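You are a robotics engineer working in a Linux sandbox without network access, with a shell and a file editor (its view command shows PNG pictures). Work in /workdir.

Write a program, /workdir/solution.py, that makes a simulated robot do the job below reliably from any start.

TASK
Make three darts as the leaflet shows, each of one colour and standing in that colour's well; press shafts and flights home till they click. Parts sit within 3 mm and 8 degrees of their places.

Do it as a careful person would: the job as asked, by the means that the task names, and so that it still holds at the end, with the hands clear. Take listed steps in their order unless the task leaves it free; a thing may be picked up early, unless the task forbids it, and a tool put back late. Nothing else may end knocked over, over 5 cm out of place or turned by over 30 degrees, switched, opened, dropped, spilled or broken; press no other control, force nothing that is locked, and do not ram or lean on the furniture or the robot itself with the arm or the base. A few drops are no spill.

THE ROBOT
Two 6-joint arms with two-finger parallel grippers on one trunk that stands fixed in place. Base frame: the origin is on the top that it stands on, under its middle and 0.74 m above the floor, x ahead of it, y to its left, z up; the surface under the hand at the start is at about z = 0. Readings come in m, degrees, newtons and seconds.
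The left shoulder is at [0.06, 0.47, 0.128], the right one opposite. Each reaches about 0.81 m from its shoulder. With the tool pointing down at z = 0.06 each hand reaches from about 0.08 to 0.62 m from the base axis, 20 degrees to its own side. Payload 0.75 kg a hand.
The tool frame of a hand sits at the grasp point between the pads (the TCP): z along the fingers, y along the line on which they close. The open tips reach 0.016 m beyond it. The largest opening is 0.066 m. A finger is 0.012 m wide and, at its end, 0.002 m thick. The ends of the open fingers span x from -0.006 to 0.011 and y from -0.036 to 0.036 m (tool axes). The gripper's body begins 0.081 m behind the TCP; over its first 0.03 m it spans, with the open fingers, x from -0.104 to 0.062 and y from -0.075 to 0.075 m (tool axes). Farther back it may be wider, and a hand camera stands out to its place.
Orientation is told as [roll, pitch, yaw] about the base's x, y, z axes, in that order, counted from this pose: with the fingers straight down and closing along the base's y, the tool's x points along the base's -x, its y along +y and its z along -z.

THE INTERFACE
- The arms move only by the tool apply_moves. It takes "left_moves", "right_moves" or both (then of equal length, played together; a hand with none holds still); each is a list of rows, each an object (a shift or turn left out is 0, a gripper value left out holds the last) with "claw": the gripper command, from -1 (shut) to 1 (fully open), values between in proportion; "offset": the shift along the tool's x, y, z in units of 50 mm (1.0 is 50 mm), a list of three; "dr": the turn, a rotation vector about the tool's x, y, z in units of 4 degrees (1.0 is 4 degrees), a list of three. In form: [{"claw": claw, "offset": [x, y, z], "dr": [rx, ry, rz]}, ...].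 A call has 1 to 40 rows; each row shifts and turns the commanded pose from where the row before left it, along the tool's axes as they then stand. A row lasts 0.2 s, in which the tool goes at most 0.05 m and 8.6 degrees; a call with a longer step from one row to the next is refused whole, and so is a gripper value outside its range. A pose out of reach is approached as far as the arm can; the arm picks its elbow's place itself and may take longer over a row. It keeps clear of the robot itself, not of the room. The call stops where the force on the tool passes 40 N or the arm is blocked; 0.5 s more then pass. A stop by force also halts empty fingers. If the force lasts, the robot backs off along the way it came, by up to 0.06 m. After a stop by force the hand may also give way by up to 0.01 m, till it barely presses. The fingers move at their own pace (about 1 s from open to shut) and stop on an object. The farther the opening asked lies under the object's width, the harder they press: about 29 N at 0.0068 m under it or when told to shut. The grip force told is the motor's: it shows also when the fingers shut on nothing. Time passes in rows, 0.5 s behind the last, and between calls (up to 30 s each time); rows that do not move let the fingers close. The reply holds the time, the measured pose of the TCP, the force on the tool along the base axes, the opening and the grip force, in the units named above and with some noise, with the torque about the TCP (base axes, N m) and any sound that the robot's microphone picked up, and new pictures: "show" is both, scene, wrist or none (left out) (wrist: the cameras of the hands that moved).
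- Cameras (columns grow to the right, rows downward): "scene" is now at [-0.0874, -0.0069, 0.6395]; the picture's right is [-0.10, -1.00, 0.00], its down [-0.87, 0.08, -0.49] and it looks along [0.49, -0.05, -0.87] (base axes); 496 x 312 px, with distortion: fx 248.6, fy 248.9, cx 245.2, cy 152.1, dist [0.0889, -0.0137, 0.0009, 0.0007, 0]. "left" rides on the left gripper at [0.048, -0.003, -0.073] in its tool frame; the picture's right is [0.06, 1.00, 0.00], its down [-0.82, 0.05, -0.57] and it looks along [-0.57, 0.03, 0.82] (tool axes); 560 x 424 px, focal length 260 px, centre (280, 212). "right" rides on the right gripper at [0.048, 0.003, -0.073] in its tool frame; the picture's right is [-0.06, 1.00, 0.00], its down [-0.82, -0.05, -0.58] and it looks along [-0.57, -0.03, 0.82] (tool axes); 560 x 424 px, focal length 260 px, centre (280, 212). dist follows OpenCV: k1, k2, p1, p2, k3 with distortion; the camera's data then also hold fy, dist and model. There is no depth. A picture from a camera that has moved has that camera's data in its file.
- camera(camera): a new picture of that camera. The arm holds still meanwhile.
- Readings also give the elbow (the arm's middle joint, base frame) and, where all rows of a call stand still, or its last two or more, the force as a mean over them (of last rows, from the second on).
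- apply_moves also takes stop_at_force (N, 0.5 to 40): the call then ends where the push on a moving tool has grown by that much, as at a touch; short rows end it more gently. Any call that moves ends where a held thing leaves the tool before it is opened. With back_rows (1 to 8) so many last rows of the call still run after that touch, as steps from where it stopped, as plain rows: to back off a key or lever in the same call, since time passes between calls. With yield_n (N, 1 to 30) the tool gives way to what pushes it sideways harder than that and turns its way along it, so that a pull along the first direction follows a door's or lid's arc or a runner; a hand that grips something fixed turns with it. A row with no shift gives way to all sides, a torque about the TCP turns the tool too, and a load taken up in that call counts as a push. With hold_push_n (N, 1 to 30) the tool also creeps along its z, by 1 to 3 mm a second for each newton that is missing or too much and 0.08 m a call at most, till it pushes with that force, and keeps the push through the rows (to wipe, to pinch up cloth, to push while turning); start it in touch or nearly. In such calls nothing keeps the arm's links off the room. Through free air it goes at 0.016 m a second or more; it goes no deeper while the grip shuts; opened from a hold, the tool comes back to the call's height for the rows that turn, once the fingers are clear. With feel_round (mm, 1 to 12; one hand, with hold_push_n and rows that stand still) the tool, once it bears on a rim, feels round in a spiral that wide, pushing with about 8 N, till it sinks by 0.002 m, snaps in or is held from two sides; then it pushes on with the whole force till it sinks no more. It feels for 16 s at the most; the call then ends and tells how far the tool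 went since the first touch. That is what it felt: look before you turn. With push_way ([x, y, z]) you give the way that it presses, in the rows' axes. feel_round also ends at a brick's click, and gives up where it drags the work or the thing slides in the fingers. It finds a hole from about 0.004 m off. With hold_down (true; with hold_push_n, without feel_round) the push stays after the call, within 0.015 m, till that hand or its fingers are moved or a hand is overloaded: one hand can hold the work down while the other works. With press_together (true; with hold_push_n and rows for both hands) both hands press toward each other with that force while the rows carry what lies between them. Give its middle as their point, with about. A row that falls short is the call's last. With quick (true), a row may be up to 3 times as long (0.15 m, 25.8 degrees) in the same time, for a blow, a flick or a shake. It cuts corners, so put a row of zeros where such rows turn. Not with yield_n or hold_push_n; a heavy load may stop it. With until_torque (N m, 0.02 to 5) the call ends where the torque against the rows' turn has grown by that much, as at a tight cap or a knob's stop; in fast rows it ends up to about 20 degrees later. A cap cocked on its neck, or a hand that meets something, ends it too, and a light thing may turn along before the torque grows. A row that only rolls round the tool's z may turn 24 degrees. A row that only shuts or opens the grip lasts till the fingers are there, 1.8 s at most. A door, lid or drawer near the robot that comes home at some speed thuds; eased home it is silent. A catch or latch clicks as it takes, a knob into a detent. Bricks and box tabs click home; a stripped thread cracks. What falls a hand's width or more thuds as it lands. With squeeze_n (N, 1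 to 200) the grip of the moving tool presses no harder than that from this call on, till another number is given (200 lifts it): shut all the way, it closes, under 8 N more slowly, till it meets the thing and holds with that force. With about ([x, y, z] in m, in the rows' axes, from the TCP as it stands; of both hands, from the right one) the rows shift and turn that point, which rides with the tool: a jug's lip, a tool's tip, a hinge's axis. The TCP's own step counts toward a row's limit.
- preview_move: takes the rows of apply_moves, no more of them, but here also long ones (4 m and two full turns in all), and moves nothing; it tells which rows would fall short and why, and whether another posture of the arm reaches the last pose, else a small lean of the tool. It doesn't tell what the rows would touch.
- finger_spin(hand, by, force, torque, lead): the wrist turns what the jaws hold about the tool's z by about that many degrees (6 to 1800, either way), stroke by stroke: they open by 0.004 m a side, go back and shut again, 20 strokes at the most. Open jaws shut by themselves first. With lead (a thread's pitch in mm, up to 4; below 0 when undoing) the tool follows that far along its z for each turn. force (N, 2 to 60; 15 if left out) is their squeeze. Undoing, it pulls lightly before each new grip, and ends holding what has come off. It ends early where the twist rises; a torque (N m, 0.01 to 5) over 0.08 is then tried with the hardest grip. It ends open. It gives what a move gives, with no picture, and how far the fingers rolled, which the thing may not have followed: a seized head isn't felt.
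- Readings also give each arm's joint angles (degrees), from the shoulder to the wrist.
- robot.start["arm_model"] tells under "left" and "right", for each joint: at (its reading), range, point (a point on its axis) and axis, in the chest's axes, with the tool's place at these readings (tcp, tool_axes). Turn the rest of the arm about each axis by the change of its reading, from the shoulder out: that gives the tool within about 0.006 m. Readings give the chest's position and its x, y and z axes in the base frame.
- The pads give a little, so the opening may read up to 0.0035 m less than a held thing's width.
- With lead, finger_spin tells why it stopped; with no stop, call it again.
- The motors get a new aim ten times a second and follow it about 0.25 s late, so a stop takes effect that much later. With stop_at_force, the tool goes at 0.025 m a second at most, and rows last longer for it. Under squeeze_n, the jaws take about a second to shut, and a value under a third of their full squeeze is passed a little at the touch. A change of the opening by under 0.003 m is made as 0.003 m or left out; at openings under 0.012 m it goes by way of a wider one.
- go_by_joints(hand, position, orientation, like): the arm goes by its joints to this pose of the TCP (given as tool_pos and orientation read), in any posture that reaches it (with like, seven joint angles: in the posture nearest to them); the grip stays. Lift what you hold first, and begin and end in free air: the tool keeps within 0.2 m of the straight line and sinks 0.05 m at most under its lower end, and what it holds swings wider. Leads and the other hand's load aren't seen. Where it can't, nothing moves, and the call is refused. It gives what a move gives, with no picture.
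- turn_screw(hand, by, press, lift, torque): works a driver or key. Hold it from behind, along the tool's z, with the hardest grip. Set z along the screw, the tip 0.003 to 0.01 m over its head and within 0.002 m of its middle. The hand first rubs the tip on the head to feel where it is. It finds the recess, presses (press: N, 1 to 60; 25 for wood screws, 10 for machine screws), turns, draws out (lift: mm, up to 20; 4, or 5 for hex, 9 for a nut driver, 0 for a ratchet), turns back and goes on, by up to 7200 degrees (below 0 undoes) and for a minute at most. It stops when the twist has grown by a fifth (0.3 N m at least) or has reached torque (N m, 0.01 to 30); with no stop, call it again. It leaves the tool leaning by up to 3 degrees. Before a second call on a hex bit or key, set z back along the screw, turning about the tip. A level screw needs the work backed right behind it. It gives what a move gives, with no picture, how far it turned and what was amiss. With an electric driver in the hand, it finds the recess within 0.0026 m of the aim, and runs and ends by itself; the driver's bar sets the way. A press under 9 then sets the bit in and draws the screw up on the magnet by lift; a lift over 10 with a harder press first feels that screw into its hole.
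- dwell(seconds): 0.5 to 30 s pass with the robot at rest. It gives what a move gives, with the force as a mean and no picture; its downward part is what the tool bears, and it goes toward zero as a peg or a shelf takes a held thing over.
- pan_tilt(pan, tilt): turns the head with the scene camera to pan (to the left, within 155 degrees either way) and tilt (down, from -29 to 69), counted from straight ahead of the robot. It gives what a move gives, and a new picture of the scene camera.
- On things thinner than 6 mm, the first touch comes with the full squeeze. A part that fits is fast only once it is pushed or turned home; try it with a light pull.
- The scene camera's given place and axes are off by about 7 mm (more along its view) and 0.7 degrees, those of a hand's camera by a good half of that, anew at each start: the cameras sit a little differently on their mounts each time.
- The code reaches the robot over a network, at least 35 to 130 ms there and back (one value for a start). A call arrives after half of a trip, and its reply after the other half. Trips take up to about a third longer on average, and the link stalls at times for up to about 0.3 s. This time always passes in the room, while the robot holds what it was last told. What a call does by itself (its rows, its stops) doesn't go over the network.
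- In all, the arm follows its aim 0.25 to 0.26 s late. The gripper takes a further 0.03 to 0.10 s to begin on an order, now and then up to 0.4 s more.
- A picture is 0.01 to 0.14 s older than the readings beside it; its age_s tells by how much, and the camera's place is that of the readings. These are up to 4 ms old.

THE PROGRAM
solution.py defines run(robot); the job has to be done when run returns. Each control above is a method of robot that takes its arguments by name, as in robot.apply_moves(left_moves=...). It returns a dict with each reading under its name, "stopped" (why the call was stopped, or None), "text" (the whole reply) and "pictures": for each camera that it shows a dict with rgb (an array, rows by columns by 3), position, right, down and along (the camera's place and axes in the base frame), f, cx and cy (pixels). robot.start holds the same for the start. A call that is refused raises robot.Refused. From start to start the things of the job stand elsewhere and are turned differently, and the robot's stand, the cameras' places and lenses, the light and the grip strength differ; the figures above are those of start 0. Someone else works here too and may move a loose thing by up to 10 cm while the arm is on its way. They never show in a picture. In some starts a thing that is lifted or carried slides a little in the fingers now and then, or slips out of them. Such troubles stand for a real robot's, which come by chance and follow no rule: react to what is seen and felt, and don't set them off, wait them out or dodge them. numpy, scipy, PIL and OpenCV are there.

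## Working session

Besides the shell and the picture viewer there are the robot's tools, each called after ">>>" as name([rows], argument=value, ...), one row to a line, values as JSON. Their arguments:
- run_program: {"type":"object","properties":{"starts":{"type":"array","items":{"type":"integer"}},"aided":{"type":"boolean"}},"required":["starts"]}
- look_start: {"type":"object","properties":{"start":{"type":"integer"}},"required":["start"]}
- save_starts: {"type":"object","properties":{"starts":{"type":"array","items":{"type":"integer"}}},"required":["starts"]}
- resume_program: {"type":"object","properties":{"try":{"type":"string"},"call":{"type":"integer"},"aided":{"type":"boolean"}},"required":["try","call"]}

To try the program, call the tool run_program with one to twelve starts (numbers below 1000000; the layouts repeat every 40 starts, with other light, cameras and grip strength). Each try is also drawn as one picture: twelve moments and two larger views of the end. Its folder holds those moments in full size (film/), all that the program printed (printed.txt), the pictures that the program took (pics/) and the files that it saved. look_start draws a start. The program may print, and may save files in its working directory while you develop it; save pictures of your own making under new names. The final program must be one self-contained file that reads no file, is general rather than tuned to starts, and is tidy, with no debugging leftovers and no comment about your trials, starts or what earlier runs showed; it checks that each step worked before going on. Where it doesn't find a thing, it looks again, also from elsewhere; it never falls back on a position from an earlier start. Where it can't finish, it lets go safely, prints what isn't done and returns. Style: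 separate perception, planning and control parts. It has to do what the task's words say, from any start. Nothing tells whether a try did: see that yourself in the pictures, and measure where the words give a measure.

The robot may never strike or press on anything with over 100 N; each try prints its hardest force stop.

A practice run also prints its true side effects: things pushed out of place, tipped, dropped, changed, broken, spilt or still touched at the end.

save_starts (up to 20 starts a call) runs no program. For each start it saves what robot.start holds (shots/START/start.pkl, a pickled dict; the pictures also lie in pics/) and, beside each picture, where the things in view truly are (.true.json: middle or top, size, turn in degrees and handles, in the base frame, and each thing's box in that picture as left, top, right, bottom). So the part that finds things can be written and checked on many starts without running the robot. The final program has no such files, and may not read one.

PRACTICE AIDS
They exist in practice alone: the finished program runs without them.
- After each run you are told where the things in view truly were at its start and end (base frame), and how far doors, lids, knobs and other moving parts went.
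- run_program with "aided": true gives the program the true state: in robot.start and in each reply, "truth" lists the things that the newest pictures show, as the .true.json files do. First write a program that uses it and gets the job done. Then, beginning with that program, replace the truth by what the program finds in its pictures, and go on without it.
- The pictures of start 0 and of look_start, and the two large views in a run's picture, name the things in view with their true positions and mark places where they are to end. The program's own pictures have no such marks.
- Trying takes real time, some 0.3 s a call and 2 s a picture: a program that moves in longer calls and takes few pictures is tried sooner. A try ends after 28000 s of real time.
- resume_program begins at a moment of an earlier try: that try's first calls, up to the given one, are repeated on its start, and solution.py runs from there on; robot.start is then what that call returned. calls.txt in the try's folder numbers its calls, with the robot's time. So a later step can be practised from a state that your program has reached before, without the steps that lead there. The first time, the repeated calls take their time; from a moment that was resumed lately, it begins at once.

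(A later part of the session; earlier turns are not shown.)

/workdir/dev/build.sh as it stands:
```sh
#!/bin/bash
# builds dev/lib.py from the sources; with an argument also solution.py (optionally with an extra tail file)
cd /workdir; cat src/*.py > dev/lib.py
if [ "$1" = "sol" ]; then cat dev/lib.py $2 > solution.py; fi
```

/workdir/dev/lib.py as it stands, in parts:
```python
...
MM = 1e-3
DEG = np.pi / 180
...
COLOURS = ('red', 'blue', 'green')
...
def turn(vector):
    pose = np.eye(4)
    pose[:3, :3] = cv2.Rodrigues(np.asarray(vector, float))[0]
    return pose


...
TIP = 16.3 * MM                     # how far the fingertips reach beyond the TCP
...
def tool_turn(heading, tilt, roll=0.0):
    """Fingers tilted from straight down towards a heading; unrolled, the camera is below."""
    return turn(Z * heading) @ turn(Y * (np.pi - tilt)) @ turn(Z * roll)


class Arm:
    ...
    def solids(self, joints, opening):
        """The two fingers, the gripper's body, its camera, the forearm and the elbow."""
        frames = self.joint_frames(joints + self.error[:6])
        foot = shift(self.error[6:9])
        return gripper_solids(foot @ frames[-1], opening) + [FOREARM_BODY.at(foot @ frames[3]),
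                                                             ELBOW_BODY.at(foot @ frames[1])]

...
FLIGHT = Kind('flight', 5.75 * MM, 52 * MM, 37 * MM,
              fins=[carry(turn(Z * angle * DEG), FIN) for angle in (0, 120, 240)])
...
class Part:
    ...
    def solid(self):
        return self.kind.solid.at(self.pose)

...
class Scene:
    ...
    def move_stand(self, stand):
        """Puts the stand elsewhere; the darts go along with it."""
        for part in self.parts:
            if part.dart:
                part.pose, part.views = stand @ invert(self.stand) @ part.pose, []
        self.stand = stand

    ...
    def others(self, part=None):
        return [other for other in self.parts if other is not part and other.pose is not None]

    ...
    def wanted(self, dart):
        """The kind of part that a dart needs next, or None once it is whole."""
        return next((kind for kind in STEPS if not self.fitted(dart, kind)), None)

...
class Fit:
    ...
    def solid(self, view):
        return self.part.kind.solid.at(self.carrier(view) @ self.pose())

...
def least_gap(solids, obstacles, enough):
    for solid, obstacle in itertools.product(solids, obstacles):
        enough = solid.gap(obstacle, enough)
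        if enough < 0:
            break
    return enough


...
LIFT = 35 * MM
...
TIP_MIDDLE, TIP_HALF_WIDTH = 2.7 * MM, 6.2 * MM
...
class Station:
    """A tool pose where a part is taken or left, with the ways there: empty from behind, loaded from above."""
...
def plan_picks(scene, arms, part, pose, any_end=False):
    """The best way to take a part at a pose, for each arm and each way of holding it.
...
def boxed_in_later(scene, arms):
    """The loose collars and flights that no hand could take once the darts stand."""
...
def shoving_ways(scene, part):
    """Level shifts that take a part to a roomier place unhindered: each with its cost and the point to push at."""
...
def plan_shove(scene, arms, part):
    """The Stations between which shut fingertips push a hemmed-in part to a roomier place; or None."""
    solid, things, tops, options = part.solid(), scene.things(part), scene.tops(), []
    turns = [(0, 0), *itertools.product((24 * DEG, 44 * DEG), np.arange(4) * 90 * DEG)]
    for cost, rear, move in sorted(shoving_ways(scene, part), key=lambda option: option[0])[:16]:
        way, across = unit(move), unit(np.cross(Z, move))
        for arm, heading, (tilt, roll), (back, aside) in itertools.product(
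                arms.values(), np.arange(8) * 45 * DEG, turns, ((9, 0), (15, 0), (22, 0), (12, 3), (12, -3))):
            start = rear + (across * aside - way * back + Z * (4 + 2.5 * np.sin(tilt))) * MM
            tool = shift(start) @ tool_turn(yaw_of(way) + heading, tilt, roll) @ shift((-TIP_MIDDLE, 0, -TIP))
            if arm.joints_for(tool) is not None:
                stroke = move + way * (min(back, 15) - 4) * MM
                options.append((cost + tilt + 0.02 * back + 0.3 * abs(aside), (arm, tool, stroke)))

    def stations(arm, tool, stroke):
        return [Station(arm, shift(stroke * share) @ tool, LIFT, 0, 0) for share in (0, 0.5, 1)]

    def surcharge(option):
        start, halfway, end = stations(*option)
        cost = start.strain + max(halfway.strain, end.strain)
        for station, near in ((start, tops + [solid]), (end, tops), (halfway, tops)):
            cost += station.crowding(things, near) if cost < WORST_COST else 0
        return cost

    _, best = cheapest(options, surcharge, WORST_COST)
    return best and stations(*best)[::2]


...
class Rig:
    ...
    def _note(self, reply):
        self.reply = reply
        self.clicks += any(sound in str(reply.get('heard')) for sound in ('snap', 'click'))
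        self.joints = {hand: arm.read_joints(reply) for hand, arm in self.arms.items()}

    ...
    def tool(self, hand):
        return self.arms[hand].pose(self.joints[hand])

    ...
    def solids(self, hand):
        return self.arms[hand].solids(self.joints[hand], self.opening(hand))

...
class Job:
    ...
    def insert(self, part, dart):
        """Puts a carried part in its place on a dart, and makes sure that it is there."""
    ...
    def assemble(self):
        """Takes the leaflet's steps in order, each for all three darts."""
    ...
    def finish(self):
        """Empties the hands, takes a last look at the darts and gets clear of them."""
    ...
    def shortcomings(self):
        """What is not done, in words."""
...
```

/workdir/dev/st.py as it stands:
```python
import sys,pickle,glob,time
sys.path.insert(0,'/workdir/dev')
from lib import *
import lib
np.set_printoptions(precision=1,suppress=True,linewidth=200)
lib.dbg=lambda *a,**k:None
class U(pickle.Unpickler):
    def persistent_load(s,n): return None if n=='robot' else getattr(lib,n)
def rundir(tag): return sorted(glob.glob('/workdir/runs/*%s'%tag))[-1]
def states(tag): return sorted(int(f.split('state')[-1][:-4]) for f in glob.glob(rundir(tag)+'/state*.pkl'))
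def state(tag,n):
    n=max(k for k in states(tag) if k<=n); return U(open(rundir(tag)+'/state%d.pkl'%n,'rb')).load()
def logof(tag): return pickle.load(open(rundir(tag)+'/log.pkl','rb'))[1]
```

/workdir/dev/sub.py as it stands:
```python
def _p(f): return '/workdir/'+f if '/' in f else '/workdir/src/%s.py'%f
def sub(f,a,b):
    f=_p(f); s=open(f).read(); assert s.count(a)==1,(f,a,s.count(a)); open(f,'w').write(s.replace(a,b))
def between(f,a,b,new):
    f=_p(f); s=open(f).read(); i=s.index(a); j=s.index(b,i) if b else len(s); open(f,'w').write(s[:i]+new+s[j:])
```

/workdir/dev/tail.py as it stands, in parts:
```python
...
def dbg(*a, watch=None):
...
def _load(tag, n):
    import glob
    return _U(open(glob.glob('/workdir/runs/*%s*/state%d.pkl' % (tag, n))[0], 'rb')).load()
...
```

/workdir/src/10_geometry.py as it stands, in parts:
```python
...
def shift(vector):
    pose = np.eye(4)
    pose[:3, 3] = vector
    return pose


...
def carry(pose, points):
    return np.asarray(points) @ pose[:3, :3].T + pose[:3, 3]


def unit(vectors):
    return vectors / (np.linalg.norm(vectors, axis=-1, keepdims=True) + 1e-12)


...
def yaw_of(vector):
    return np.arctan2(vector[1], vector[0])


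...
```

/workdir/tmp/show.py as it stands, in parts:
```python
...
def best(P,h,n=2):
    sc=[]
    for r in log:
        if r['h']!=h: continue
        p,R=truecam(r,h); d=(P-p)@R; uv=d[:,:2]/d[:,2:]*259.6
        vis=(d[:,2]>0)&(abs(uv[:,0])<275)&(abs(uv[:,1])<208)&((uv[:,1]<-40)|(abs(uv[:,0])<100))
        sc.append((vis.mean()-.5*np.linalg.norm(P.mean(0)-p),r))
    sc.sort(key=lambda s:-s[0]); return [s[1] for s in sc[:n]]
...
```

View /workdir/tmp/a.png

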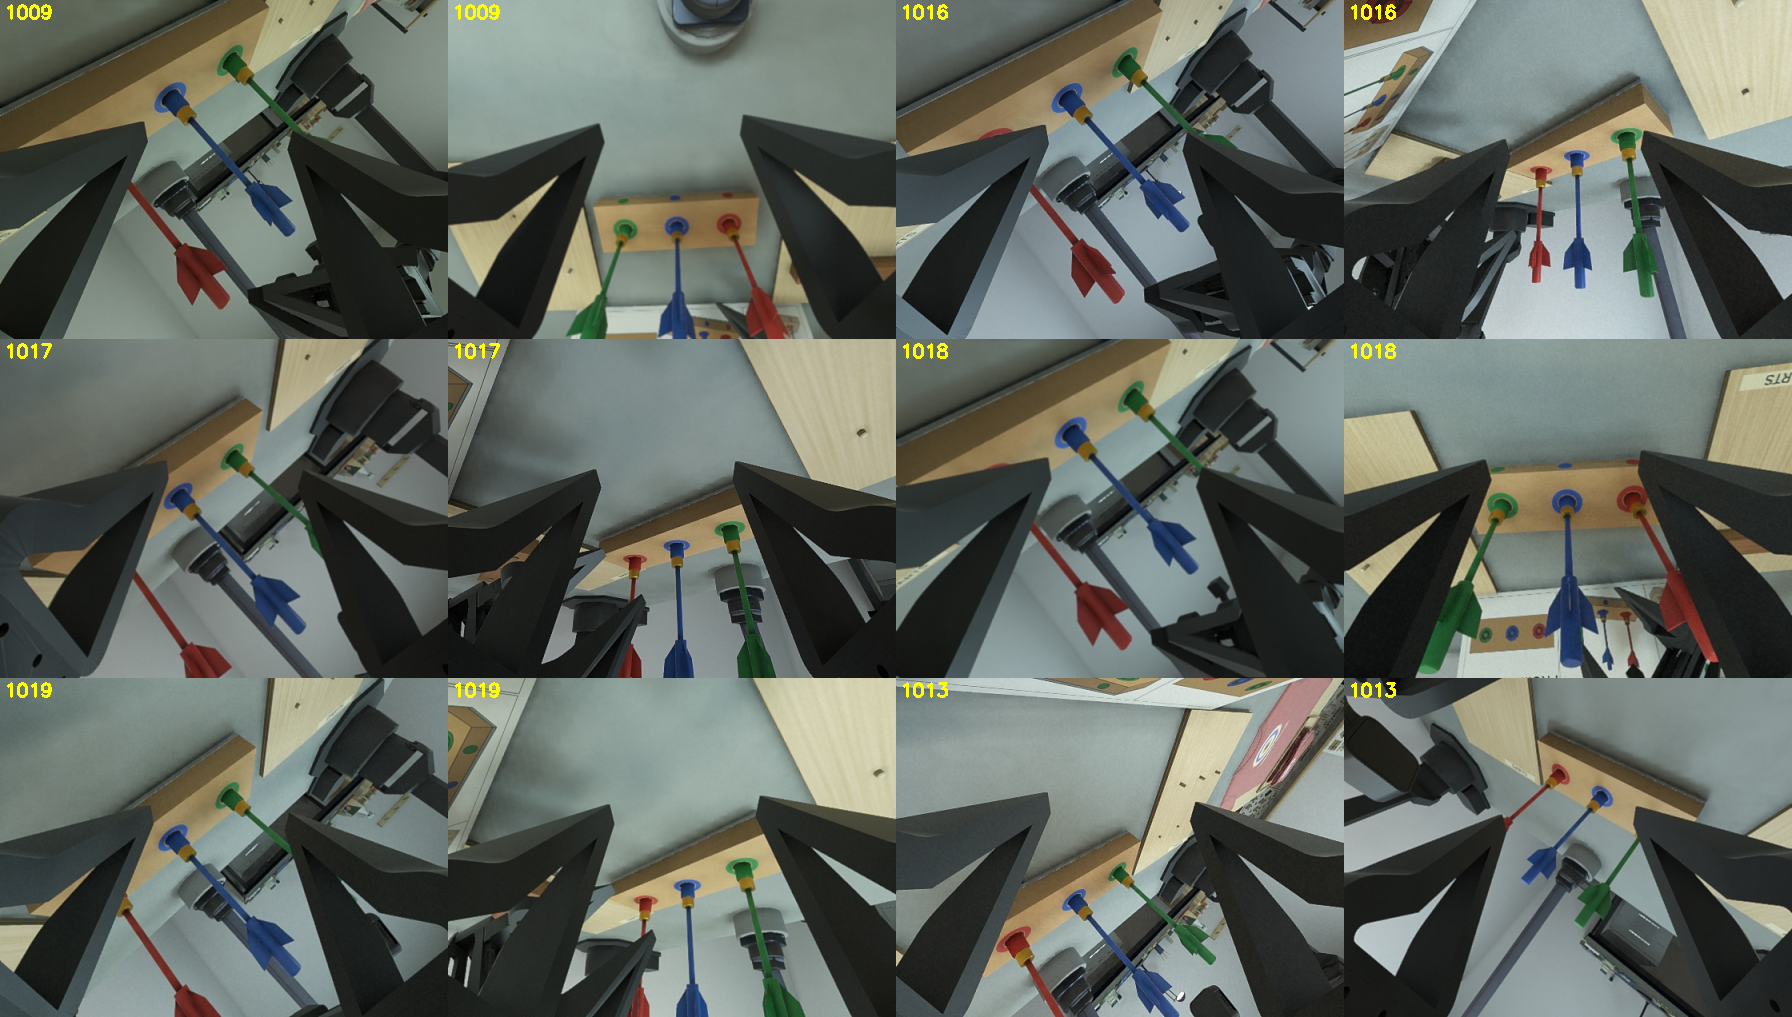

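View /workdir/runs/043_start1018/film.png

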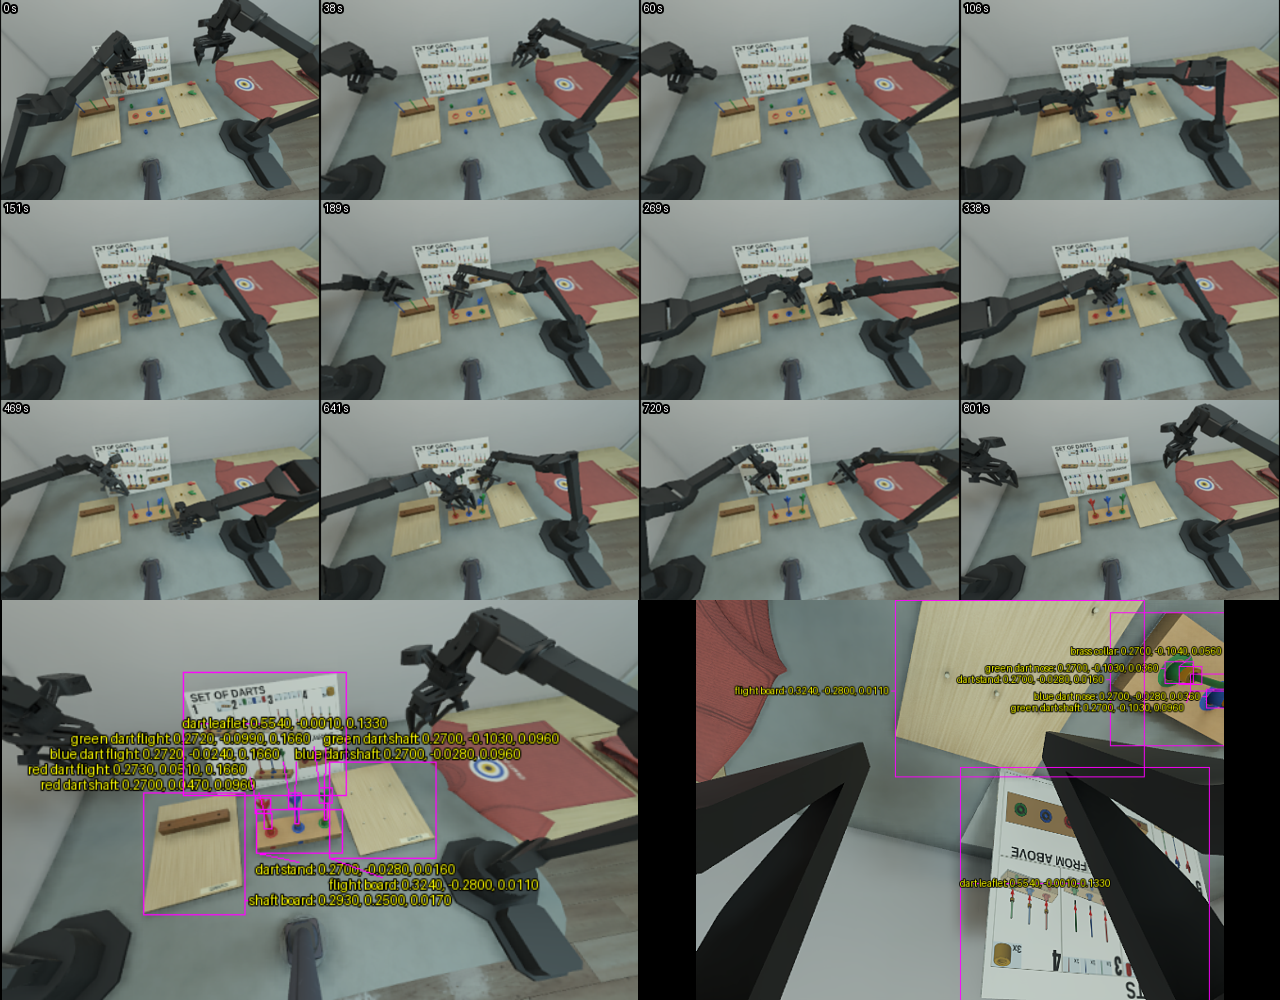

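```bash
cd /workdir; cat dev/tail.py | head -70; cat tmp/drop.py | head -50; cd dev; cat > ../tmp/s.py <<'E'
from st import *
job=state('041_start171',298)[0]
t=time.time(); parts=boxed_in_later(job.scene,job.arms); print([str(p) for p in parts],time.time()-t,[job.scene.wanted(d).name for d in COLOURS])
p=parts[0]; print([(k.cost) for k in plan_picks(job.scene,job.arms,p,p.pose,any_end=True)])
sh=plan_shove(job.scene,job.arms,p); print(sh and (sh[0].arm.hand,(sh[1].tool-sh[0].tool)[:3,3]/MM,sh[0].tool[:3,2]))
n=0
for d in sorted(glob.glob('/workdir/runs/0[34][4781]_*'))+sorted(glob.glob('/workdir/runs/042_*')):
    tag=d.split('/')[-1]
    try: job=state(tag,states(tag)[0])[0]
    except Exception as e: continue
    n+=1; b=boxed_in_later(job.scene,job.arms)
    if b: print(tag,[str(p) for p in b])
print(n)
E
./py ../tmp/s.py
```

```text
# ---------------- development only ----------------
import pickle, time, traceback
np.set_printoptions(precision=1, suppress=True, linewidth=200)
_LOG = []; _TILES = []; _STATE = {}; _OUT = []
def dbg(*a, watch=None):
    r = _LOG[-1][2] if _LOG else {}
    _OUT.append('%4d %5.1f ' % (len(_LOG), _STATE.get('clock', 0)) + ' '.join('%.2f' % x if isinstance(x, float) else str(x) for x in a))
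    if watch:
        part, target, views = watch
        if r.get('truth'):
            errs = []
            for p in (part, target):
                if p is None or not (p.hand or p.pose is not None): continue
                c = carry(views[-1].tools[p.hand] @ p.held if p.hand else p.pose, Z * p.kind.length / 2)
                if p.kind is WELL:
                    T = [carry(flat_pose(*t['centre'][:2], (t['yaw'] + 90) * DEG), WELL_PLACES[p.colour] + Z * STAND_TOP) for t in r['truth'] if t['name'] == 'dart stand']; tilt = [0]
                else:
                    T = [np.array(t['centre']) for t in r['truth'] if p.kind.name in t['name'] and p.colour in t['name']]; tilt = [t.get('tilt') for t in r['truth'] if p.kind.name in t['name'] and p.colour in t['name']]
                if T: i = np.argmin([np.linalg.norm(c - t) for t in T]); errs.append((c - T[i]) / MM); _OUT[-1] += ' | err %s t%s' % (errs[-1], tilt[i])
            if len(errs) == 2: _OUT[-1] += ' REL %s' % (errs[0] - errs[1])
        for v in views:
            sol = [p.kind.solid.at(v.tools[p.hand] @ p.held if p.hand else p.pose) for p in (part, target) if p is not None and (p.hand or p.pose is not None)]
            c = v.project(target.point(1) if target is not None and target.pose is not None else sol[0].centre)[0]; R, S = 55, 2
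            c = np.clip(c, (R, R - 20), v.size - R)
            M = np.array([[S, 0, (R - c[0]) * S], [0, S, (R - c[1]) * S]])
            t = cv2.warpAffine(v.image[..., ::-1], M, (2 * R * S, 2 * R * S), flags=cv2.INTER_CUBIC)
            for so in sol:
                for q in v.project(visible_outline(v, so)[0])[0]:
                    x, y = (M @ np.r_[q, 1]).round().astype(int)
                    if 0 <= x < 2 * R * S and 0 <= y < 2 * R * S: t[y, x] = 255
            cv2.putText(t, '%d %s' % (len(_LOG), v.hand[0]), (2, 14), 0, 0.5, (0, 255, 255), 1); _TILES.append(t); _STATE.setdefault('tiles', []).append(len(_LOG))
class _Proxy:
    def __init__(self, robot): self._r = robot; self.start = robot.start; self.Refused = robot.Refused
    def __getattr__(self, name):
        f = getattr(self._r, name)
        def call(**k):
            r = f(**k); _LOG.append((name, k, r)); _STATE['clock'] = r.get('clock', _STATE.get('clock', 0)) or 0
            return r
        return call
class _P(pickle.Pickler):
    def persistent_id(self, o):
        if isinstance(o, type) and globals().get(o.__name__) is o: return o.__name__
        if isinstance(o, Kind): return o.name.upper()
        if isinstance(o, _Proxy): return 'robot'
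class _U(pickle.Unpickler):
    def persistent_load(self, n): return _STATE['robot'] if n == 'robot' else globals()[n]
def _save(*state):
    if 'robot' in _STATE: _P(open('state%d.pkl' % len(_LOG), 'wb')).dump(state); dbg('saved', len(_LOG))
def _load(tag, n):
    import glob
    return _U(open(glob.glob('/workdir/runs/*%s*/state%d.pkl' % (tag, n))[0], 'rb')).load()
_run = run
def run(robot):
    t = time.process_time()
    _STATE['robot'] = _Proxy(robot)
    try: _run(_STATE['robot'])
    except BaseException: _OUT.append(traceback.format_exc()); print(traceback.format_exc()[-600:])
    _OUT.append('cpu %.0f s, clock %.0f' % (time.process_time() - t, _STATE['clock']))
    open('trace.txt', 'w').write('\n'.join(_OUT) + '\n')
    open('tiles.txt', 'w').write(' '.join(map(str, _STATE.get('tiles', []))))
    pickle.dump((robot.start, _LOG), open('log.pkl', 'wb'))
    for k in range(0, len(_TILES), 48):
        T = _TILES[k:k + 48]; T += [T[0] * 0] * (-len(T) % 8)
        cv2.imwrite('tiles%d.png' % (k // 48), np.vstack([np.hstack(T[i:i + 8]) for i in range(0, len(T), 8)]))

_job_run = _run
def _run(robot):
    rng = np.random.default_rng(int(abs(robot.start['left_tool_pos'][0] * 1e4 + robot.start['right_tool_pos'][1] * 1e7)))
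    chosen = set(rng.choice(12, 3, replace=False).tolist()); count = [0]; armed = [False]
    hover, play = Job.hover, Rig._play
    seen = set()
    def _hover(self, part, goal):
        if goal.target and id(part) not in seen:
            seen.add(id(part)); armed[0] = part if len(seen) - 1 in chosen else False
        try: return hover(self, part, goal)
        finally: armed[0] = False
    def _play(self, rows, **options):
        part = armed[0]
        if part and part.hand in rows and len(rows[part.hand]) >= 2:
            armed[0] = False
            r = rows[part.hand]; k = rng.integers(1, len(r) + 1)
            r = [dict(x) for x in r[:k]] + [{'claw': 0.0}, {'claw': -1.0}]
            self._note(self.robot.apply_moves(**{part.hand + '_moves': r}))
            dbg('INJECT', part, self.tool(part.hand)[:3, 3] / MM, self.reply.get('heard'))
            self.command[part.hand] = self.aim[part.hand] = self.joints[part.hand]; self.freedom[part.hand] = 0
            raise Setback('injected slip')
        return play(self, rows, **options)
    Job.hover, Rig._play = _hover, _play
    _job_run(robot)
['blue flight'] 2.714531660079956 ['shaft', 'shaft', 'shaft']
[]
None
58
```

```bash
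cd /workdir/dev; cat > ../tmp/s.py <<'E'
from st import *
job=state('041_start171',298)[0]; sc=job.scene; kind=FLIGHT
p=[p for p in sc.parts if p.kind is FLIGHT and not p.dart and p.colour=='blue'][0]
things,tops=sc.things(p),sc.tops()
names=['rack','pins','leaf','walls','mast','footL','footR']+[str(o) for o in sc.others(p)]+['stand','table','b','b','self']
def rep(arm,st,tops):
    so=[arm.solids(j,o) for j,o in zip(st.postures,st.openings)]
    g=[min(least_gap(s[2:],[t],.05) for s in so) for t in things+tops]
    f=[min(least_gap(s[:2],[t],.02) for s in so) for t in things+tops]
    return min(min(f),min(g)-.004),'%.1f %s %.1f %s'%(min(f)/MM,names[np.argmin(f)],min(g)/MM-4,names[np.argmin(g)])
turns = [(0, 0), *itertools.product((24 * DEG, 44 * DEG), np.arange(4) * 90 * DEG)]
for cost,rear,move in sorted(shoving_ways(sc,p),key=lambda o:o[0])[:8]:
    way=unit(move); best=[]
    for arm,heading,(tilt,roll),back in itertools.product(job.arms.values(),np.arange(8)*45*DEG,turns,(15,22)):
        start = rear + (- way * back + Z * (4 + 2.5 * np.sin(tilt))) * MM
        tool = shift(start) @ tool_turn(yaw_of(way) + heading, tilt, roll) @ shift((-TIP_MIDDLE, 0, -TIP))
        sts=[Station(arm,shift(s*(move+way*.011))@tool,LIFT,0,0) for s in (0,.5,1)]
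        if all(s.strain<np.inf for s in sts):
            r=[rep(arm,s,tops+[p.solid()]*(i==0)) for i,s in enumerate(sts)]
            best.append((min(x[0] for x in r)/MM,arm.hand,back,tool[:3,2],tool[:3,1],[x[1] for x in r]))
    print(move/MM,len(best),*max(best,key=lambda b:b[0],default=[]))
E
./py ../tmp/s.py
```

```text
[-28.4 -52.9   0. ] 71 -1.628409141825049 right 22 [-0. -0. -1.] [ 0.3 -1.   0. ] ['-1.6 stand 36.2 blue nose', '4.0 table 36.2 blue nose', '4.0 table 36.2 green nose']
[-37.9 -70.5   0. ] 54 -2.991699795299439 right 15 [ 0. -0. -1.] [0.5 0.9 0. ] ['-3.0 stand 36.3 blue nose', '4.0 table 36.3 green nose', '4.0 table 36.3 green nose']
[-17.3  57.5   0. ] 69 -2.5389348804356335 right 22 [ 0.  0. -1.] [-0.3  1.   0. ] ['-2.5 stand 36.2 green nose', '-0.7 stand 36.3 green nose', '4.0 table 36.3 green nose']
[-23.1  76.6   0. ] 66 -2.0899685064601212 left 22 [-0.2 -0.4 -0.9] [ 0.9 -0.5  0. ] ['-2.1 stand 13.7 green nose', '-1.8 stand 6.9 blue nose', '2.5 table 16.4 blue nose']
[-11.5  38.3   0. ] 86 -0.9303723328121377 right 15 [-0. -0. -1.] [ 0.3 -1.   0. ] ['-0.9 stand 36.3 green nose', '1.7 stand 36.3 green nose', '4.0 table 36.3 blue nose']
[-18.9 -35.2   0. ] 77 -1.628409141754883 right 22 [-0. -0. -1.] [ 0.3 -1.   0. ] ['-1.6 stand 36.3 blue nose', '1.7 stand 36.2 blue nose', '4.0 table 36.3 green nose']
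[-46.5 -38.    0. ] 61 -4.500941706434898 right 22 [ 0.   0.4 -0.9] [ 1.  -0.1  0. ] ['-4.5 self 22.8 green nose', '1.1 stand 26.9 green nose', '2.5 table 35.2 b']
[-31.  -25.3   0. ] 79 -2.1371836318502258 right 22 [-0. -0. -1.] [ 1.  -0.1  0. ] ['-2.1 stand 36.3 blue nose', '-0.7 stand 36.3 green nose', '4.0 table 36.3 green nose']
```

```bash
cd /workdir; cat > tmp/e.py <<'E'
from sub import *
f='65_grips'
sub(f,'''        for arm, heading, (tilt, roll), (back, aside) in itertools.product(
                arms.values(), np.arange(8) * 45 * DEG, turns, ((9, 0), (15, 0), (22, 0), (12, 3), (12, -3))):
''','''        for arm, heading, (tilt, roll), (back, aside) in itertools.product(
                arms.values(), np.arange(8) * 45 * DEG, turns, places):
''')
sub(f,'''    for cost, rear, move in sorted(shoving''','''    places = ((9, 0), (15, 0), (22, 0), (12, 3), (12, -3), (18, 7), (18, -7))      # millimetres behind and aside
    for cost, rear, move in sorted(shoving''')
E
dev/py tmp/e.py; dev/build.sh; cd dev;  cat > ../tmp/s.py <<'E'
from st import *
for n in (298,568):
    job=state('041_start171',n)[0]
    p=[p for p in job.scene.parts if p.kind is FLIGHT and not p.dart and p.colour=='blue'][0]; t=time.time()
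    sh=plan_shove(job.scene,job.arms,p); print(sh and (sh[0].arm.hand,(sh[1].tool-sh[0].tool)[:3,3]/MM,sh[0].tool[:3,2],sh[0].tool[:3,1],carry(sh[0].tool,Z*TIP)/MM),time.time()-t)
E
./py ../tmp/s.py; grep -n "^ *[0-9]* .*\(saved\)" ../runs/041_start171/trace.txt | head -8; sed -n 300,304p ../runs/041_start171/calls.txt | cut -c1-150; sed -n 1,3p ../runs/041_start171/calls.txt | cut -c1-150;  ls ../tmp/*.py | head -30
```

```text
('right', array([-26.2,  87.1,   0. ]), array([-0.1,  0.4, -0.9]), array([-1. , -0.3,  0. ]), array([ 165.7, -157.1,    6.1])) 8.07694959640503
None 10.064282655715942
3:  56  61.5 saved 56
20:  74 100.3 saved 74
77: 208 249.4 saved 208
106: 230 301.2 saved 230
113: 238 309.5 saved 238
138: 259 343.0 saved 259
148: 271 356.4 saved 271
171: 290 390.8 saved 290
300 403.7 s apply_moves
301 403.8 s preview_move
302 404.5 s apply_moves
303 405.7 s apply_moves
304 407.5 s apply_moves
1 2.4 s apply_moves
2 3.9 s apply_moves
3 4.0 s preview_move
../tmp/a2.py
../tmp/cap.py
../tmp/cc.py
../tmp/col.py
../tmp/cur.py
../tmp/drop.py
../tmp/e.py
../tmp/exp1.py
../tmp/exp2.py
../tmp/exp_prev.py
../tmp/exp_survey.py
../tmp/f.py
../tmp/final_v10.py
../tmp/g.py
../tmp/g2.py
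../tmp/g3.py
../tmp/k.py
../tmp/m.py
../tmp/masks.py
../tmp/mont.py
../tmp/ov.py
../tmp/p1.py
../tmp/p2.py
../tmp/p3.py
../tmp/r1.py
../tmp/s.py
../tmp/sh.py
../tmp/sh2.py
../tmp/show.py
../tmp/t.py
```

```bash
cd /workdir; cat > tmp/x.py <<'E'

def _run(robot):
    job = _load('041_start171', 298)[0]
    job.clearings_left = 4
    job.rig._note(robot.start)
    job.assemble()
    job.finish()
    print('\n'.join(f'Not done: {lack}.' for lack in job.shortcomings()) or 'All three darts are made.')
E
cat dev/lib.py dev/tail.py tmp/x.py > solution.py
```

```text
(no output)
```

>>> resume_program(try="041_start171", call=298, aided=true)

```text
start 171: the program ran to its end; ended at 1021 s after 389 calls; force stops 0; side effects: none; picture: runs/044_start171/film.png
truly, at the start (base frame, m): dart stand middle [0.253, -0.026, 0.016], turned -95.0 degrees; red dart nose middle [0.398, 0.051, 0.014], turned 85.0 degrees; brass collar middle [0.187, -0.194, 0.015], turned 132.0 degrees; blue dart nose middle [0.296, 0.113, 0.009], turned -178.0 degrees; brass collar middle [0.437, -0.359, 0.015], turned 103.0 degrees; green dart nose middle [0.194, 0.214, 0.023], turned 79.0 degrees; brass collar middle [0.297, -0.388, 0.015], turned -129.0 degrees; red dart shaft middle [0.38, 0.182, 0.071], turned -89.0 degrees; red dart flight middle [0.472, -0.313, 0.023], turned -79.0 degrees; blue dart shaft middle [0.377, 0.312, 0.071], turned -89.0 degrees; blue dart flight middle [0.159, -0.115, 0.014], turned 15.0 degrees; green dart shaft middle [0.379, 0.247, 0.071], turned -89.0 degrees; green dart flight middle [0.179, -0.38, 0.011], turned -169.0 degrees; dart leaflet middle [0.571, -0.015, 0.133], turned -89.0 degrees; shaft board middle [0.318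, 0.246, 0.017], turned -89.0 degrees; flight board middle [0.331, -0.285, 0.011], turned -89.0 degrees
truly, at the end (base frame, m): dart stand middle [0.233, -0.048, 0.016], turned -96.0 degrees; red dart nose middle [0.24, 0.026, 0.036], turned 84.0 degrees; brass collar middle [0.24, 0.026, 0.056], turned 73.0 degrees; blue dart nose middle [0.233, -0.048, 0.036], turned 7.0 degrees; brass collar middle [0.224, -0.123, 0.056], turned 149.0 degrees; green dart nose middle [0.224, -0.123, 0.036], turned -132.0 degrees; brass collar middle [0.233, -0.048, 0.056], turned 170.0 degrees; red dart shaft middle [0.24, 0.026, 0.096], turned 120.0 degrees; red dart flight middle [0.239, 0.031, 0.166], turned -163.0 degrees; blue dart shaft middle [0.233, -0.048, 0.096], turned 150.0 degrees; blue dart flight middle [0.23, -0.045, 0.166], turned -135.0 degrees; green dart shaft middle [0.224, -0.123, 0.096], turned 119.0 degrees; green dart flight middle [0.222, -0.119, 0.166], turned -148.0 degrees; flight board middle [0.331, -0.285, 0.011], turned -89.0 degrees; shaft board middle [0.318, 0.246, 0.017], turned -89.0 degrees; dart leaflet middle [0.571, -0.015, 0.133], turned -89.0 degrees
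All three darts are made.
```

```bash
cd /workdir; head -24 runs/044_start171/trace.txt | cut -c1-170; grep -n "FREE\|DETOUR\|SETBACK" runs/044_start171/trace.txt; cat > tmp/x.py <<'E'

_job_run = _run
def _run(robot):
    # a wrong belief about the stand, as if it had been moved while the hand was on its way
    rng = np.random.default_rng(int(abs(robot.start['left_tool_pos'][0] * 1e4 + robot.start['right_tool_pos'][1] * 1e7)))
    step = [0, 0, 1, 4, 7, 10][rng.integers(6)]; insert = Job.insert; count = [0]
    def _insert(self, part, dart):
        if count[0] == step:
            size = rng.uniform(0.02, 0.09); move = np.array([rng.choice([-1, 1]) * size, rng.uniform(-0.02, 0.02), 0])
            self.scene.move_stand(shift(move) @ self.scene.stand @ turn(Z * rng.uniform(-5, 5) * DEG))
            dbg('INJECT', part, move / MM); print('INJECT', part, move / MM)
        count[0] += 1
        return insert(self, part, dart)
    Job.insert = _insert
    _job_run(robot)
E
cat dev/lib.py dev/tail.py tmp/x.py > solution.py
```

```text
   0   0.0 saved 0
   0   0.0 blue flight FREE early by 
   1   0.0   travel right 3 [ 56.8  -8.3 137.6  30.3  38.8 -78.2] 22.00
   4 416.7    settle [2.  1.7 0.5]
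   5 418.5    settle [2.7 4.  3.1]
   6 420.2    settle [0.4 1.7 0.5]
   7 422.0    settle [-0.8 -0.8 -0.7]
  10 428.6   travel right 1 [ 75.2   0.6  95.9   6.3  72.1 -32.8] 22.00
  12 431.0   search blue flight [134.3 -27.8  25. ] 1 [163.8 -57.4   8.9] None
  12 431.0 blue flight FREE early by 
  13 431.0   travel left 1 [-22. -10.  94.   0.  92.   0.] 22.00
  15 436.7   travel right 1 [ 73.8   5.9 114.8   5.5  41.7 -24.5] 22.00
  18 439.0   reach True moved 0.6 turned 1.8 [-1.3 -0.6 44.5]
  20 442.1    settle [ 1.5  0.7 -0.3]
  21 443.9    settle [1.  0.5 0.7]
  22 445.6    settle [ 0.9  0.1 -1. ]
  23 446.4   reach True moved 0.2 turned 0.3 [-0.1  0.8 -0.9] | err [-1.9  1.1  1.1] t87
  24 447.8   grip 0.90 5.00 purchase 0.00
  26 449.0   travel right 3 [ 48.3  16.  102.1  16.8  48.3 -56.6] 22.00
  29 454.8    settle [ 0.7 -0.4 -0.2]
  33 458.2   travel right 1 [ 55.1  -0.1  98.4  -0.5  63.6 -74.6] 22.00
  35 461.2   search blue flight [333.4 -74.2  25. ] 1 [ 332.6 -103.     8.7] None
  35 461.2 green shaft by left cost 1.0 tilt 34.00
  36 461.2   travel left 1 [ -51.5   20.9   80.7   26.6   99.2 -122.8] 22.00
2:   0   0.0 blue flight FREE early by 
10:  12 431.0 blue flight FREE early by 
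```

>>> run_program(starts=[260,261,262,263,264,265], aided=true)

```text
start 260: the program ran to its end; ended at 689 s after 478 calls; force stops 0; side effects: none; picture: runs/045_start260/film.png
truly, at the start (base frame, m): dart stand middle [0.265, -0.015, 0.016], turned -83.0 degrees; red dart nose middle [0.18, -0.005, 0.014], turned -160.0 degrees; brass collar middle [0.244, -0.176, 0.015], turned -73.0 degrees; blue dart nose middle [0.404, -0.097, 0.014], turned -53.0 degrees; brass collar middle [0.362, -0.174, 0.015], turned 34.0 degrees; green dart nose middle [0.221, 0.17, 0.023], turned 109.0 degrees; brass collar middle [0.193, -0.155, 0.007], turned 177.0 degrees; red dart shaft middle [0.391, 0.187, 0.071], turned -90.0 degrees; red dart flight middle [0.433, -0.365, 0.023], turned -5.0 degrees; blue dart shaft middle [0.391, 0.317, 0.071], turned -90.0 degrees; blue dart flight middle [0.236, -0.424, 0.014], turned -176.0 degrees; green dart shaft middle [0.391, 0.252, 0.071], turned -90.0 degrees; green dart flight middle [0.175, -0.348, 0.011], turned 43.0 degrees; flight board middle [0.329, -0.279, 0.011], turned -90.0 degrees; shaft board middle [0.331, 0.253, 0.017], turned -90.0 degrees; dart leaflet middle [0.577, -0.014, 0.133], turned -90.0 degrees
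truly, at the end (base frame, m): dart stand middle [0.265, -0.014, 0.016], turned -83.0 degrees; red dart nose middle [0.256, 0.06, 0.036], turned -161.0 degrees; brass collar middle [0.265, -0.014, 0.056], turned -52.0 degrees; blue dart nose middle [0.265, -0.014, 0.036], turned -52.0 degrees; brass collar middle [0.275, -0.089, 0.056], turned 47.0 degrees; green dart nose middle [0.275, -0.089, 0.036], turned -23.0 degrees; brass collar middle [0.256, 0.06, 0.056], turned 85.0 degrees; red dart shaft middle [0.256, 0.06, 0.096], turned -166.0 degrees; red dart flight middle [0.258, 0.064, 0.166], turned 149.0 degrees; blue dart shaft middle [0.265, -0.014, 0.096], turned -134.0 degrees; blue dart flight middle [0.267, -0.01, 0.166], turned 150.0 degrees; green dart shaft middle [0.275, -0.089, 0.096], turned -180.0 degrees; green dart flight middle [0.279, -0.087, 0.166], turned 116.0 degrees; flight board middle [0.329, -0.279, 0.011], turned -90.0 degrees; shaft board middle [0.331, 0.253, 0.017], turned -90.0 degrees; dart leaflet middle [0.577, -0.014, 0.133], turned -90.0 degrees
INJECT blue flight [58.  -5.7  0. ]
Setback with the blue dart: the blue shaft is not seen where it should be.
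The stand has been moved.
All three darts are made.

start 261: the program ran to its end; ended at 752 s after 514 calls; force stops 0; side effects: none; picture: runs/045_start261/film.png
truly, at the start (base frame, m): dart stand middle [0.268, -0.055, 0.016], turned -86.0 degrees; red dart nose middle [0.429, 0.144, 0.023], turned 133.0 degrees; brass collar middle [0.128, 0.038, 0.006], turned -54.0 degrees; blue dart nose middle [0.354, -0.034, 0.014], turned -37.0 degrees; brass collar middle [0.158, -0.111, 0.006], turned -140.0 degrees; green dart nose middle [0.182, 0.225, 0.023], turned 55.0 degrees; brass collar middle [0.185, -0.35, 0.015], turned 59.0 degrees; red dart shaft middle [0.387, 0.153, 0.071], turned -92.0 degrees; red dart flight middle [0.344, -0.427, 0.011], turned 102.0 degrees; blue dart shaft middle [0.391, 0.283, 0.071], turned -92.0 degrees; blue dart flight middle [0.441, -0.306, 0.023], turned 128.0 degrees; green dart shaft middle [0.389, 0.218, 0.071], turned -92.0 degrees; green dart flight middle [0.357, -0.185, 0.014], turned 39.0 degrees; shaft board middle [0.329, 0.22, 0.017], turned -92.0 degrees; dart leaflet middle [0.568, -0.053, 0.133], turned -92.0 degrees; flight board middle [0.313, -0.311, 0.011], turned -92.0 degrees
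truly, at the end (base frame, m): dart stand middle [0.268, -0.055, 0.016], turned -86.0 degrees; red dart nose middle [0.262, 0.019, 0.036], turned 162.0 degrees; brass collar middle [0.262, 0.019, 0.056], turned -68.0 degrees; blue dart nose middle [0.268, -0.055, 0.036], turned -37.0 degrees; brass collar middle [0.268, -0.055, 0.056], turned 142.0 degrees; green dart nose middle [0.273, -0.13, 0.036], turned 144.0 degrees; brass collar middle [0.273, -0.13, 0.056], turned 14.0 degrees; red dart shaft middle [0.262, 0.019, 0.096], turned -47.0 degrees; red dart flight middle [0.266, 0.021, 0.166], turned 117.0 degrees; blue dart shaft middle [0.268, -0.055, 0.096], turned -167.0 degrees; blue dart flight middle [0.264, -0.053, 0.166], turned -122.0 degrees; green dart shaft middle [0.273, -0.13, 0.096], turned 118.0 degrees; green dart flight middle [0.274, -0.126, 0.166], turned 167.0 degrees; flight board middle [0.313, -0.311, 0.011], turned -92.0 degrees; shaft board middle [0.329, 0.22, 0.017], turned -92.0 degrees; dart leaflet middle [0.568, -0.053, 0.133], turned -92.0 degrees
INJECT blue shaft [-37.4  -6.3   0. ]
Setback with the blue dart: the blue nose is not seen where it should be.
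The stand has been moved.
All three darts are made.

start 262: the program ran to its end; ended at 822 s after 542 calls; force stops 0; side effects: none; picture: runs/045_start262/film.png
truly, at the start (base frame, m): dart stand middle [0.277, -0.024, 0.016], turned -89.0 degrees; red dart nose middle [0.416, 0.164, 0.023], turned -1.0 degrees; blue dart nose middle [0.551, 0.397, 0.014], turned -108.0 degrees; brass collar middle [0.181, 0.049, 0.006], turned -30.0 degrees; green dart nose middle [0.36, 0.07, 0.014], turned 33.0 degrees; brass collar middle [0.232, -0.204, 0.015], turned 118.0 degrees; red dart shaft middle [0.387, 0.154, 0.071], turned -91.0 degrees; red dart flight middle [0.394, -0.062, 0.014], turned -73.0 degrees; blue dart shaft middle [0.39, 0.284, 0.071], turned -91.0 degrees; blue dart flight middle [0.411, 0.025, 0.014], turned 129.0 degrees; green dart shaft middle [0.388, 0.219, 0.071], turned -91.0 degrees; green dart flight middle [0.264, -0.448, 0.007], turned 37.0 degrees; shaft board middle [0.328, 0.221, 0.017], turned -92.0 degrees; flight board middle [0.315, -0.31, 0.011], turned -91.0 degrees; dart leaflet middle [0.568, -0.051, 0.133], turned -91.0 degrees
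truly, at the end (base frame, m): dart stand middle [0.277, -0.024, 0.016], turned -89.0 degrees; red dart nose middle [0.276, 0.05, 0.036], turned 0.0 degrees; brass collar middle [0.278, -0.1, 0.056], turned -172.0 degrees; blue dart nose middle [0.277, -0.025, 0.036], turned 100.0 degrees; green dart nose middle [0.279, -0.1, 0.036], turned 125.0 degrees; brass collar middle [0.277, -0.025, 0.056], turned 89.0 degrees; red dart shaft middle [0.276, 0.05, 0.096], turned 14.0 degrees; red dart flight middle [0.274, 0.054, 0.166], turned -150.0 degrees; blue dart shaft middle [0.277, -0.025, 0.096], turned -121.0 degrees; blue dart flight middle [0.279, -0.029, 0.166], turned 19.0 degrees; green dart shaft middle [0.279, -0.1, 0.096], turned -16.0 degrees; green dart flight middle [0.276, -0.096, 0.166], turned -151.0 degrees; flight board middle [0.315, -0.31, 0.011], turned -91.0 degrees; shaft board middle [0.328, 0.221, 0.017], turned -92.0 degrees; dart leaflet middle [0.568, -0.051, 0.133], turned -91.0 degrees
Setback with the blue dart: the blue nose is not where it was.
INJECT brass collar [-75.8   9.6   0. ]
Setback with the blue dart: the blue shaft is not seen where it should be.
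The stand has been moved.
All three darts are made.

start 263: the program ran to its end; ended at 883 s after 611 calls; force stops 0; side effects: none; picture: runs/045_start263/film.png
truly, at the start (base frame, m): dart stand middle [0.296, -0.03, 0.016], turned -98.0 degrees; red dart nose middle [0.157, 0.008, 0.014], turned -54.0 degrees; brass collar middle [0.431, -0.3, 0.015], turned 135.0 degrees; blue dart nose middle [0.363, 0.183, 0.023], turned -10.0 degrees; brass collar middle [0.215, -0.281, 0.015], turned -89.0 degrees; green dart nose middle [0.157, 0.175, 0.009], turned 89.0 degrees; brass collar middle [0.176, -0.309, 0.007], turned -86.0 degrees; red dart shaft middle [0.389, 0.161, 0.071], turned -89.0 degrees; red dart flight middle [0.304, -0.396, 0.023], turned -72.0 degrees; blue dart shaft middle [0.388, 0.291, 0.071], turned -90.0 degrees; blue dart flight middle [0.4, -0.438, 0.014], turned -170.0 degrees; green dart shaft middle [0.389, 0.226, 0.071], turned -89.0 degrees; green dart flight middle [0.31, -0.255, 0.023], turned -116.0 degrees; flight board middle [0.333, -0.306, 0.011], turned -89.0 degrees; shaft board middle [0.329, 0.226, 0.017], turned -90.0 degrees; dart leaflet middle [0.577, -0.038, 0.133], turned -89.0 degrees
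truly, at the end (base frame, m): dart stand middle [0.296, -0.03, 0.016], turned -98.0 degrees; red dart nose middle [0.305, 0.045, 0.036], turned -60.0 degrees; brass collar middle [0.285, -0.105, 0.056], turned 166.0 degrees; blue dart nose middle [0.295, -0.03, 0.036], turned -86.0 degrees; brass collar middle [0.295, -0.029, 0.056], turned 49.0 degrees; green dart nose middle [0.285, -0.104, 0.036], turned 44.0 degrees; brass collar middle [0.305, 0.045, 0.056], turned 80.0 degrees; red dart shaft middle [0.305, 0.045, 0.096], turned 165.0 degrees; red dart flight middle [0.31, 0.046, 0.166], turned 107.0 degrees; blue dart shaft middle [0.295, -0.03, 0.096], turned -31.0 degrees; blue dart flight middle [0.296, -0.025, 0.166], turned 164.0 degrees; green dart shaft middle [0.285, -0.104, 0.096], turned -13.0 degrees; green dart flight middle [0.282, -0.101, 0.166], turned -134.0 degrees; flight board middle [0.335, -0.303, 0.011], turned -90.0 degrees; shaft board middle [0.328, 0.226, 0.017], turned -90.0 degrees; dart leaflet middle [0.579, -0.038, 0.133], turned -89.0 degrees
INJECT green nose [24.9 19.9  0. ]
Setback with the green dart: the green well is not seen where it should be.
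The stand has been moved.
Setback with the green dart: the green flight is not where it was.
Setback with the red dart: the red flight is not where it was.
Setback with the red dart: the red flight calls for another grip.
All three darts are made.

start 264: the program ran to its end; ended at 750 s after 522 calls; force stops 0; side effects: none; picture: runs/045_start264/film.png
truly, at the start (base frame, m): dart stand middle [0.294, -0.025, 0.016], turned -83.0 degrees; red dart nose middle [0.433, 0.409, 0.014], turned -102.0 degrees; brass collar middle [0.298, -0.385, 0.015], turned 3.0 degrees; blue dart nose middle [0.197, 0.205, 0.023], turned 177.0 degrees; brass collar middle [0.148, 0.071, 0.006], turned -178.0 degrees; green dart nose middle [0.17, 0.028, 0.014], turned -152.0 degrees; brass collar middle [0.426, -0.071, 0.006], turned -96.0 degrees; red dart shaft middle [0.379, 0.165, 0.071], turned -92.0 degrees; red dart flight middle [0.405, -0.281, 0.023], turned -103.0 degrees; blue dart shaft middle [0.382, 0.295, 0.071], turned -92.0 degrees; blue dart flight middle [0.169, -0.1, 0.014], turned -143.0 degrees; green dart shaft middle [0.381, 0.23, 0.071], turned -92.0 degrees; green dart flight middle [0.425, -0.346, 0.023], turned 159.0 degrees; shaft board middle [0.32, 0.232, 0.017], turned -92.0 degrees; dart leaflet middle [0.559, -0.041, 0.133], turned -92.0 degrees; flight board middle [0.305, -0.299, 0.011], turned -92.0 degrees
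truly, at the end (base frame, m): dart stand middle [0.294, -0.025, 0.016], turned -83.0 degrees; red dart nose middle [0.284, 0.049, 0.036], turned -101.0 degrees; brass collar middle [0.303, -0.1, 0.056], turned 42.0 degrees; blue dart nose middle [0.294, -0.025, 0.036], turned -153.0 degrees; green dart nose middle [0.303, -0.1, 0.036], turned -93.0 degrees; brass collar middle [0.294, -0.025, 0.056], turned -33.0 degrees; red dart shaft middle [0.284, 0.049, 0.096], turned -28.0 degrees; red dart flight middle [0.287, 0.053, 0.166], turned 143.0 degrees; blue dart shaft middle [0.294, -0.025, 0.096], turned 150.0 degrees; blue dart flight middle [0.295, -0.03, 0.166], turned 7.0 degrees; green dart shaft middle [0.303, -0.1, 0.096], turned -105.0 degrees; green dart flight middle [0.304, -0.095, 0.166], turned 166.0 degrees; flight board middle [0.305, -0.299, 0.011], turned -92.0 degrees; shaft board middle [0.32, 0.232, 0.017], turned -92.0 degrees; dart leaflet middle [0.559, -0.041, 0.133], turned -92.0 degrees
Setback with the blue dart: the brass collar is not where it was.
INJECT blue flight [-82.2   5.1   0. ]
Setback with the blue dart: the left hand finds no clear way.
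The stand has been moved.
All three darts are made.

start 265: the program ran to its end; ended at 760 s after 490 calls; force stops 0; side effects: none; picture: runs/045_start265/film.png
truly, at the start (base frame, m): dart stand middle [0.242, -0.009, 0.016], turned -84.0 degrees; red dart nose middle [0.341, 0.437, 0.014], turned -92.0 degrees; brass collar middle [0.346, -0.464, 0.006], turned -11.0 degrees; blue dart nose middle [0.2, 0.309, 0.023], turned 47.0 degrees; brass collar middle [0.355, 0.065, 0.006], turned 124.0 degrees; green dart nose middle [0.27, 0.188, 0.023], turned 177.0 degrees; brass collar middle [0.193, -0.303, 0.015], turned 69.0 degrees; red dart shaft middle [0.375, 0.173, 0.071], turned -89.0 degrees; red dart flight middle [0.395, -0.116, 0.014], turned 50.0 degrees; blue dart shaft middle [0.373, 0.303, 0.071], turned -89.0 degrees; blue dart flight middle [0.238, -0.167, 0.007], turned -55.0 degrees; green dart shaft middle [0.374, 0.238, 0.071], turned -89.0 degrees; green dart flight middle [0.194, -0.171, 0.014], turned -62.0 degrees; shaft board middle [0.314, 0.238, 0.017], turned -89.0 degrees; dart leaflet middle [0.563, -0.026, 0.133], turned -89.0 degrees; flight board middle [0.32, -0.293, 0.011], turned -89.0 degrees
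truly, at the end (base frame, m): dart stand middle [0.242, -0.009, 0.016], turned -84.0 degrees; red dart nose middle [0.235, 0.065, 0.036], turned -88.0 degrees; blue dart nose middle [0.242, -0.01, 0.036], turned -133.0 degrees; brass collar middle [0.25, -0.084, 0.056], turned 150.0 degrees; green dart nose middle [0.25, -0.084, 0.036], turned -18.0 degrees; brass collar middle [0.242, -0.01, 0.056], turned -97.0 degrees; red dart shaft middle [0.235, 0.065, 0.096], turned 168.0 degrees; red dart flight middle [0.239, 0.068, 0.166], turned 130.0 degrees; blue dart shaft middle [0.242, -0.01, 0.096], turned -166.0 degrees; blue dart flight middle [0.238, -0.008, 0.166], turned -115.0 degrees; green dart shaft middle [0.25, -0.084, 0.096], turned -31.0 degrees; green dart flight middle [0.25, -0.08, 0.166], turned 178.0 degrees; flight board middle [0.32, -0.293, 0.011], turned -89.0 degrees; shaft board middle [0.314, 0.238, 0.017], turned -89.0 degrees; dart leaflet middle [0.563, -0.026, 0.133], turned -89.0 degrees
INJECT blue flight [-22.3 -11.6   0. ]
Setback with the blue dart: the blue shaft is not seen where it should be.
The stand has been moved.
All three darts are made.
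```

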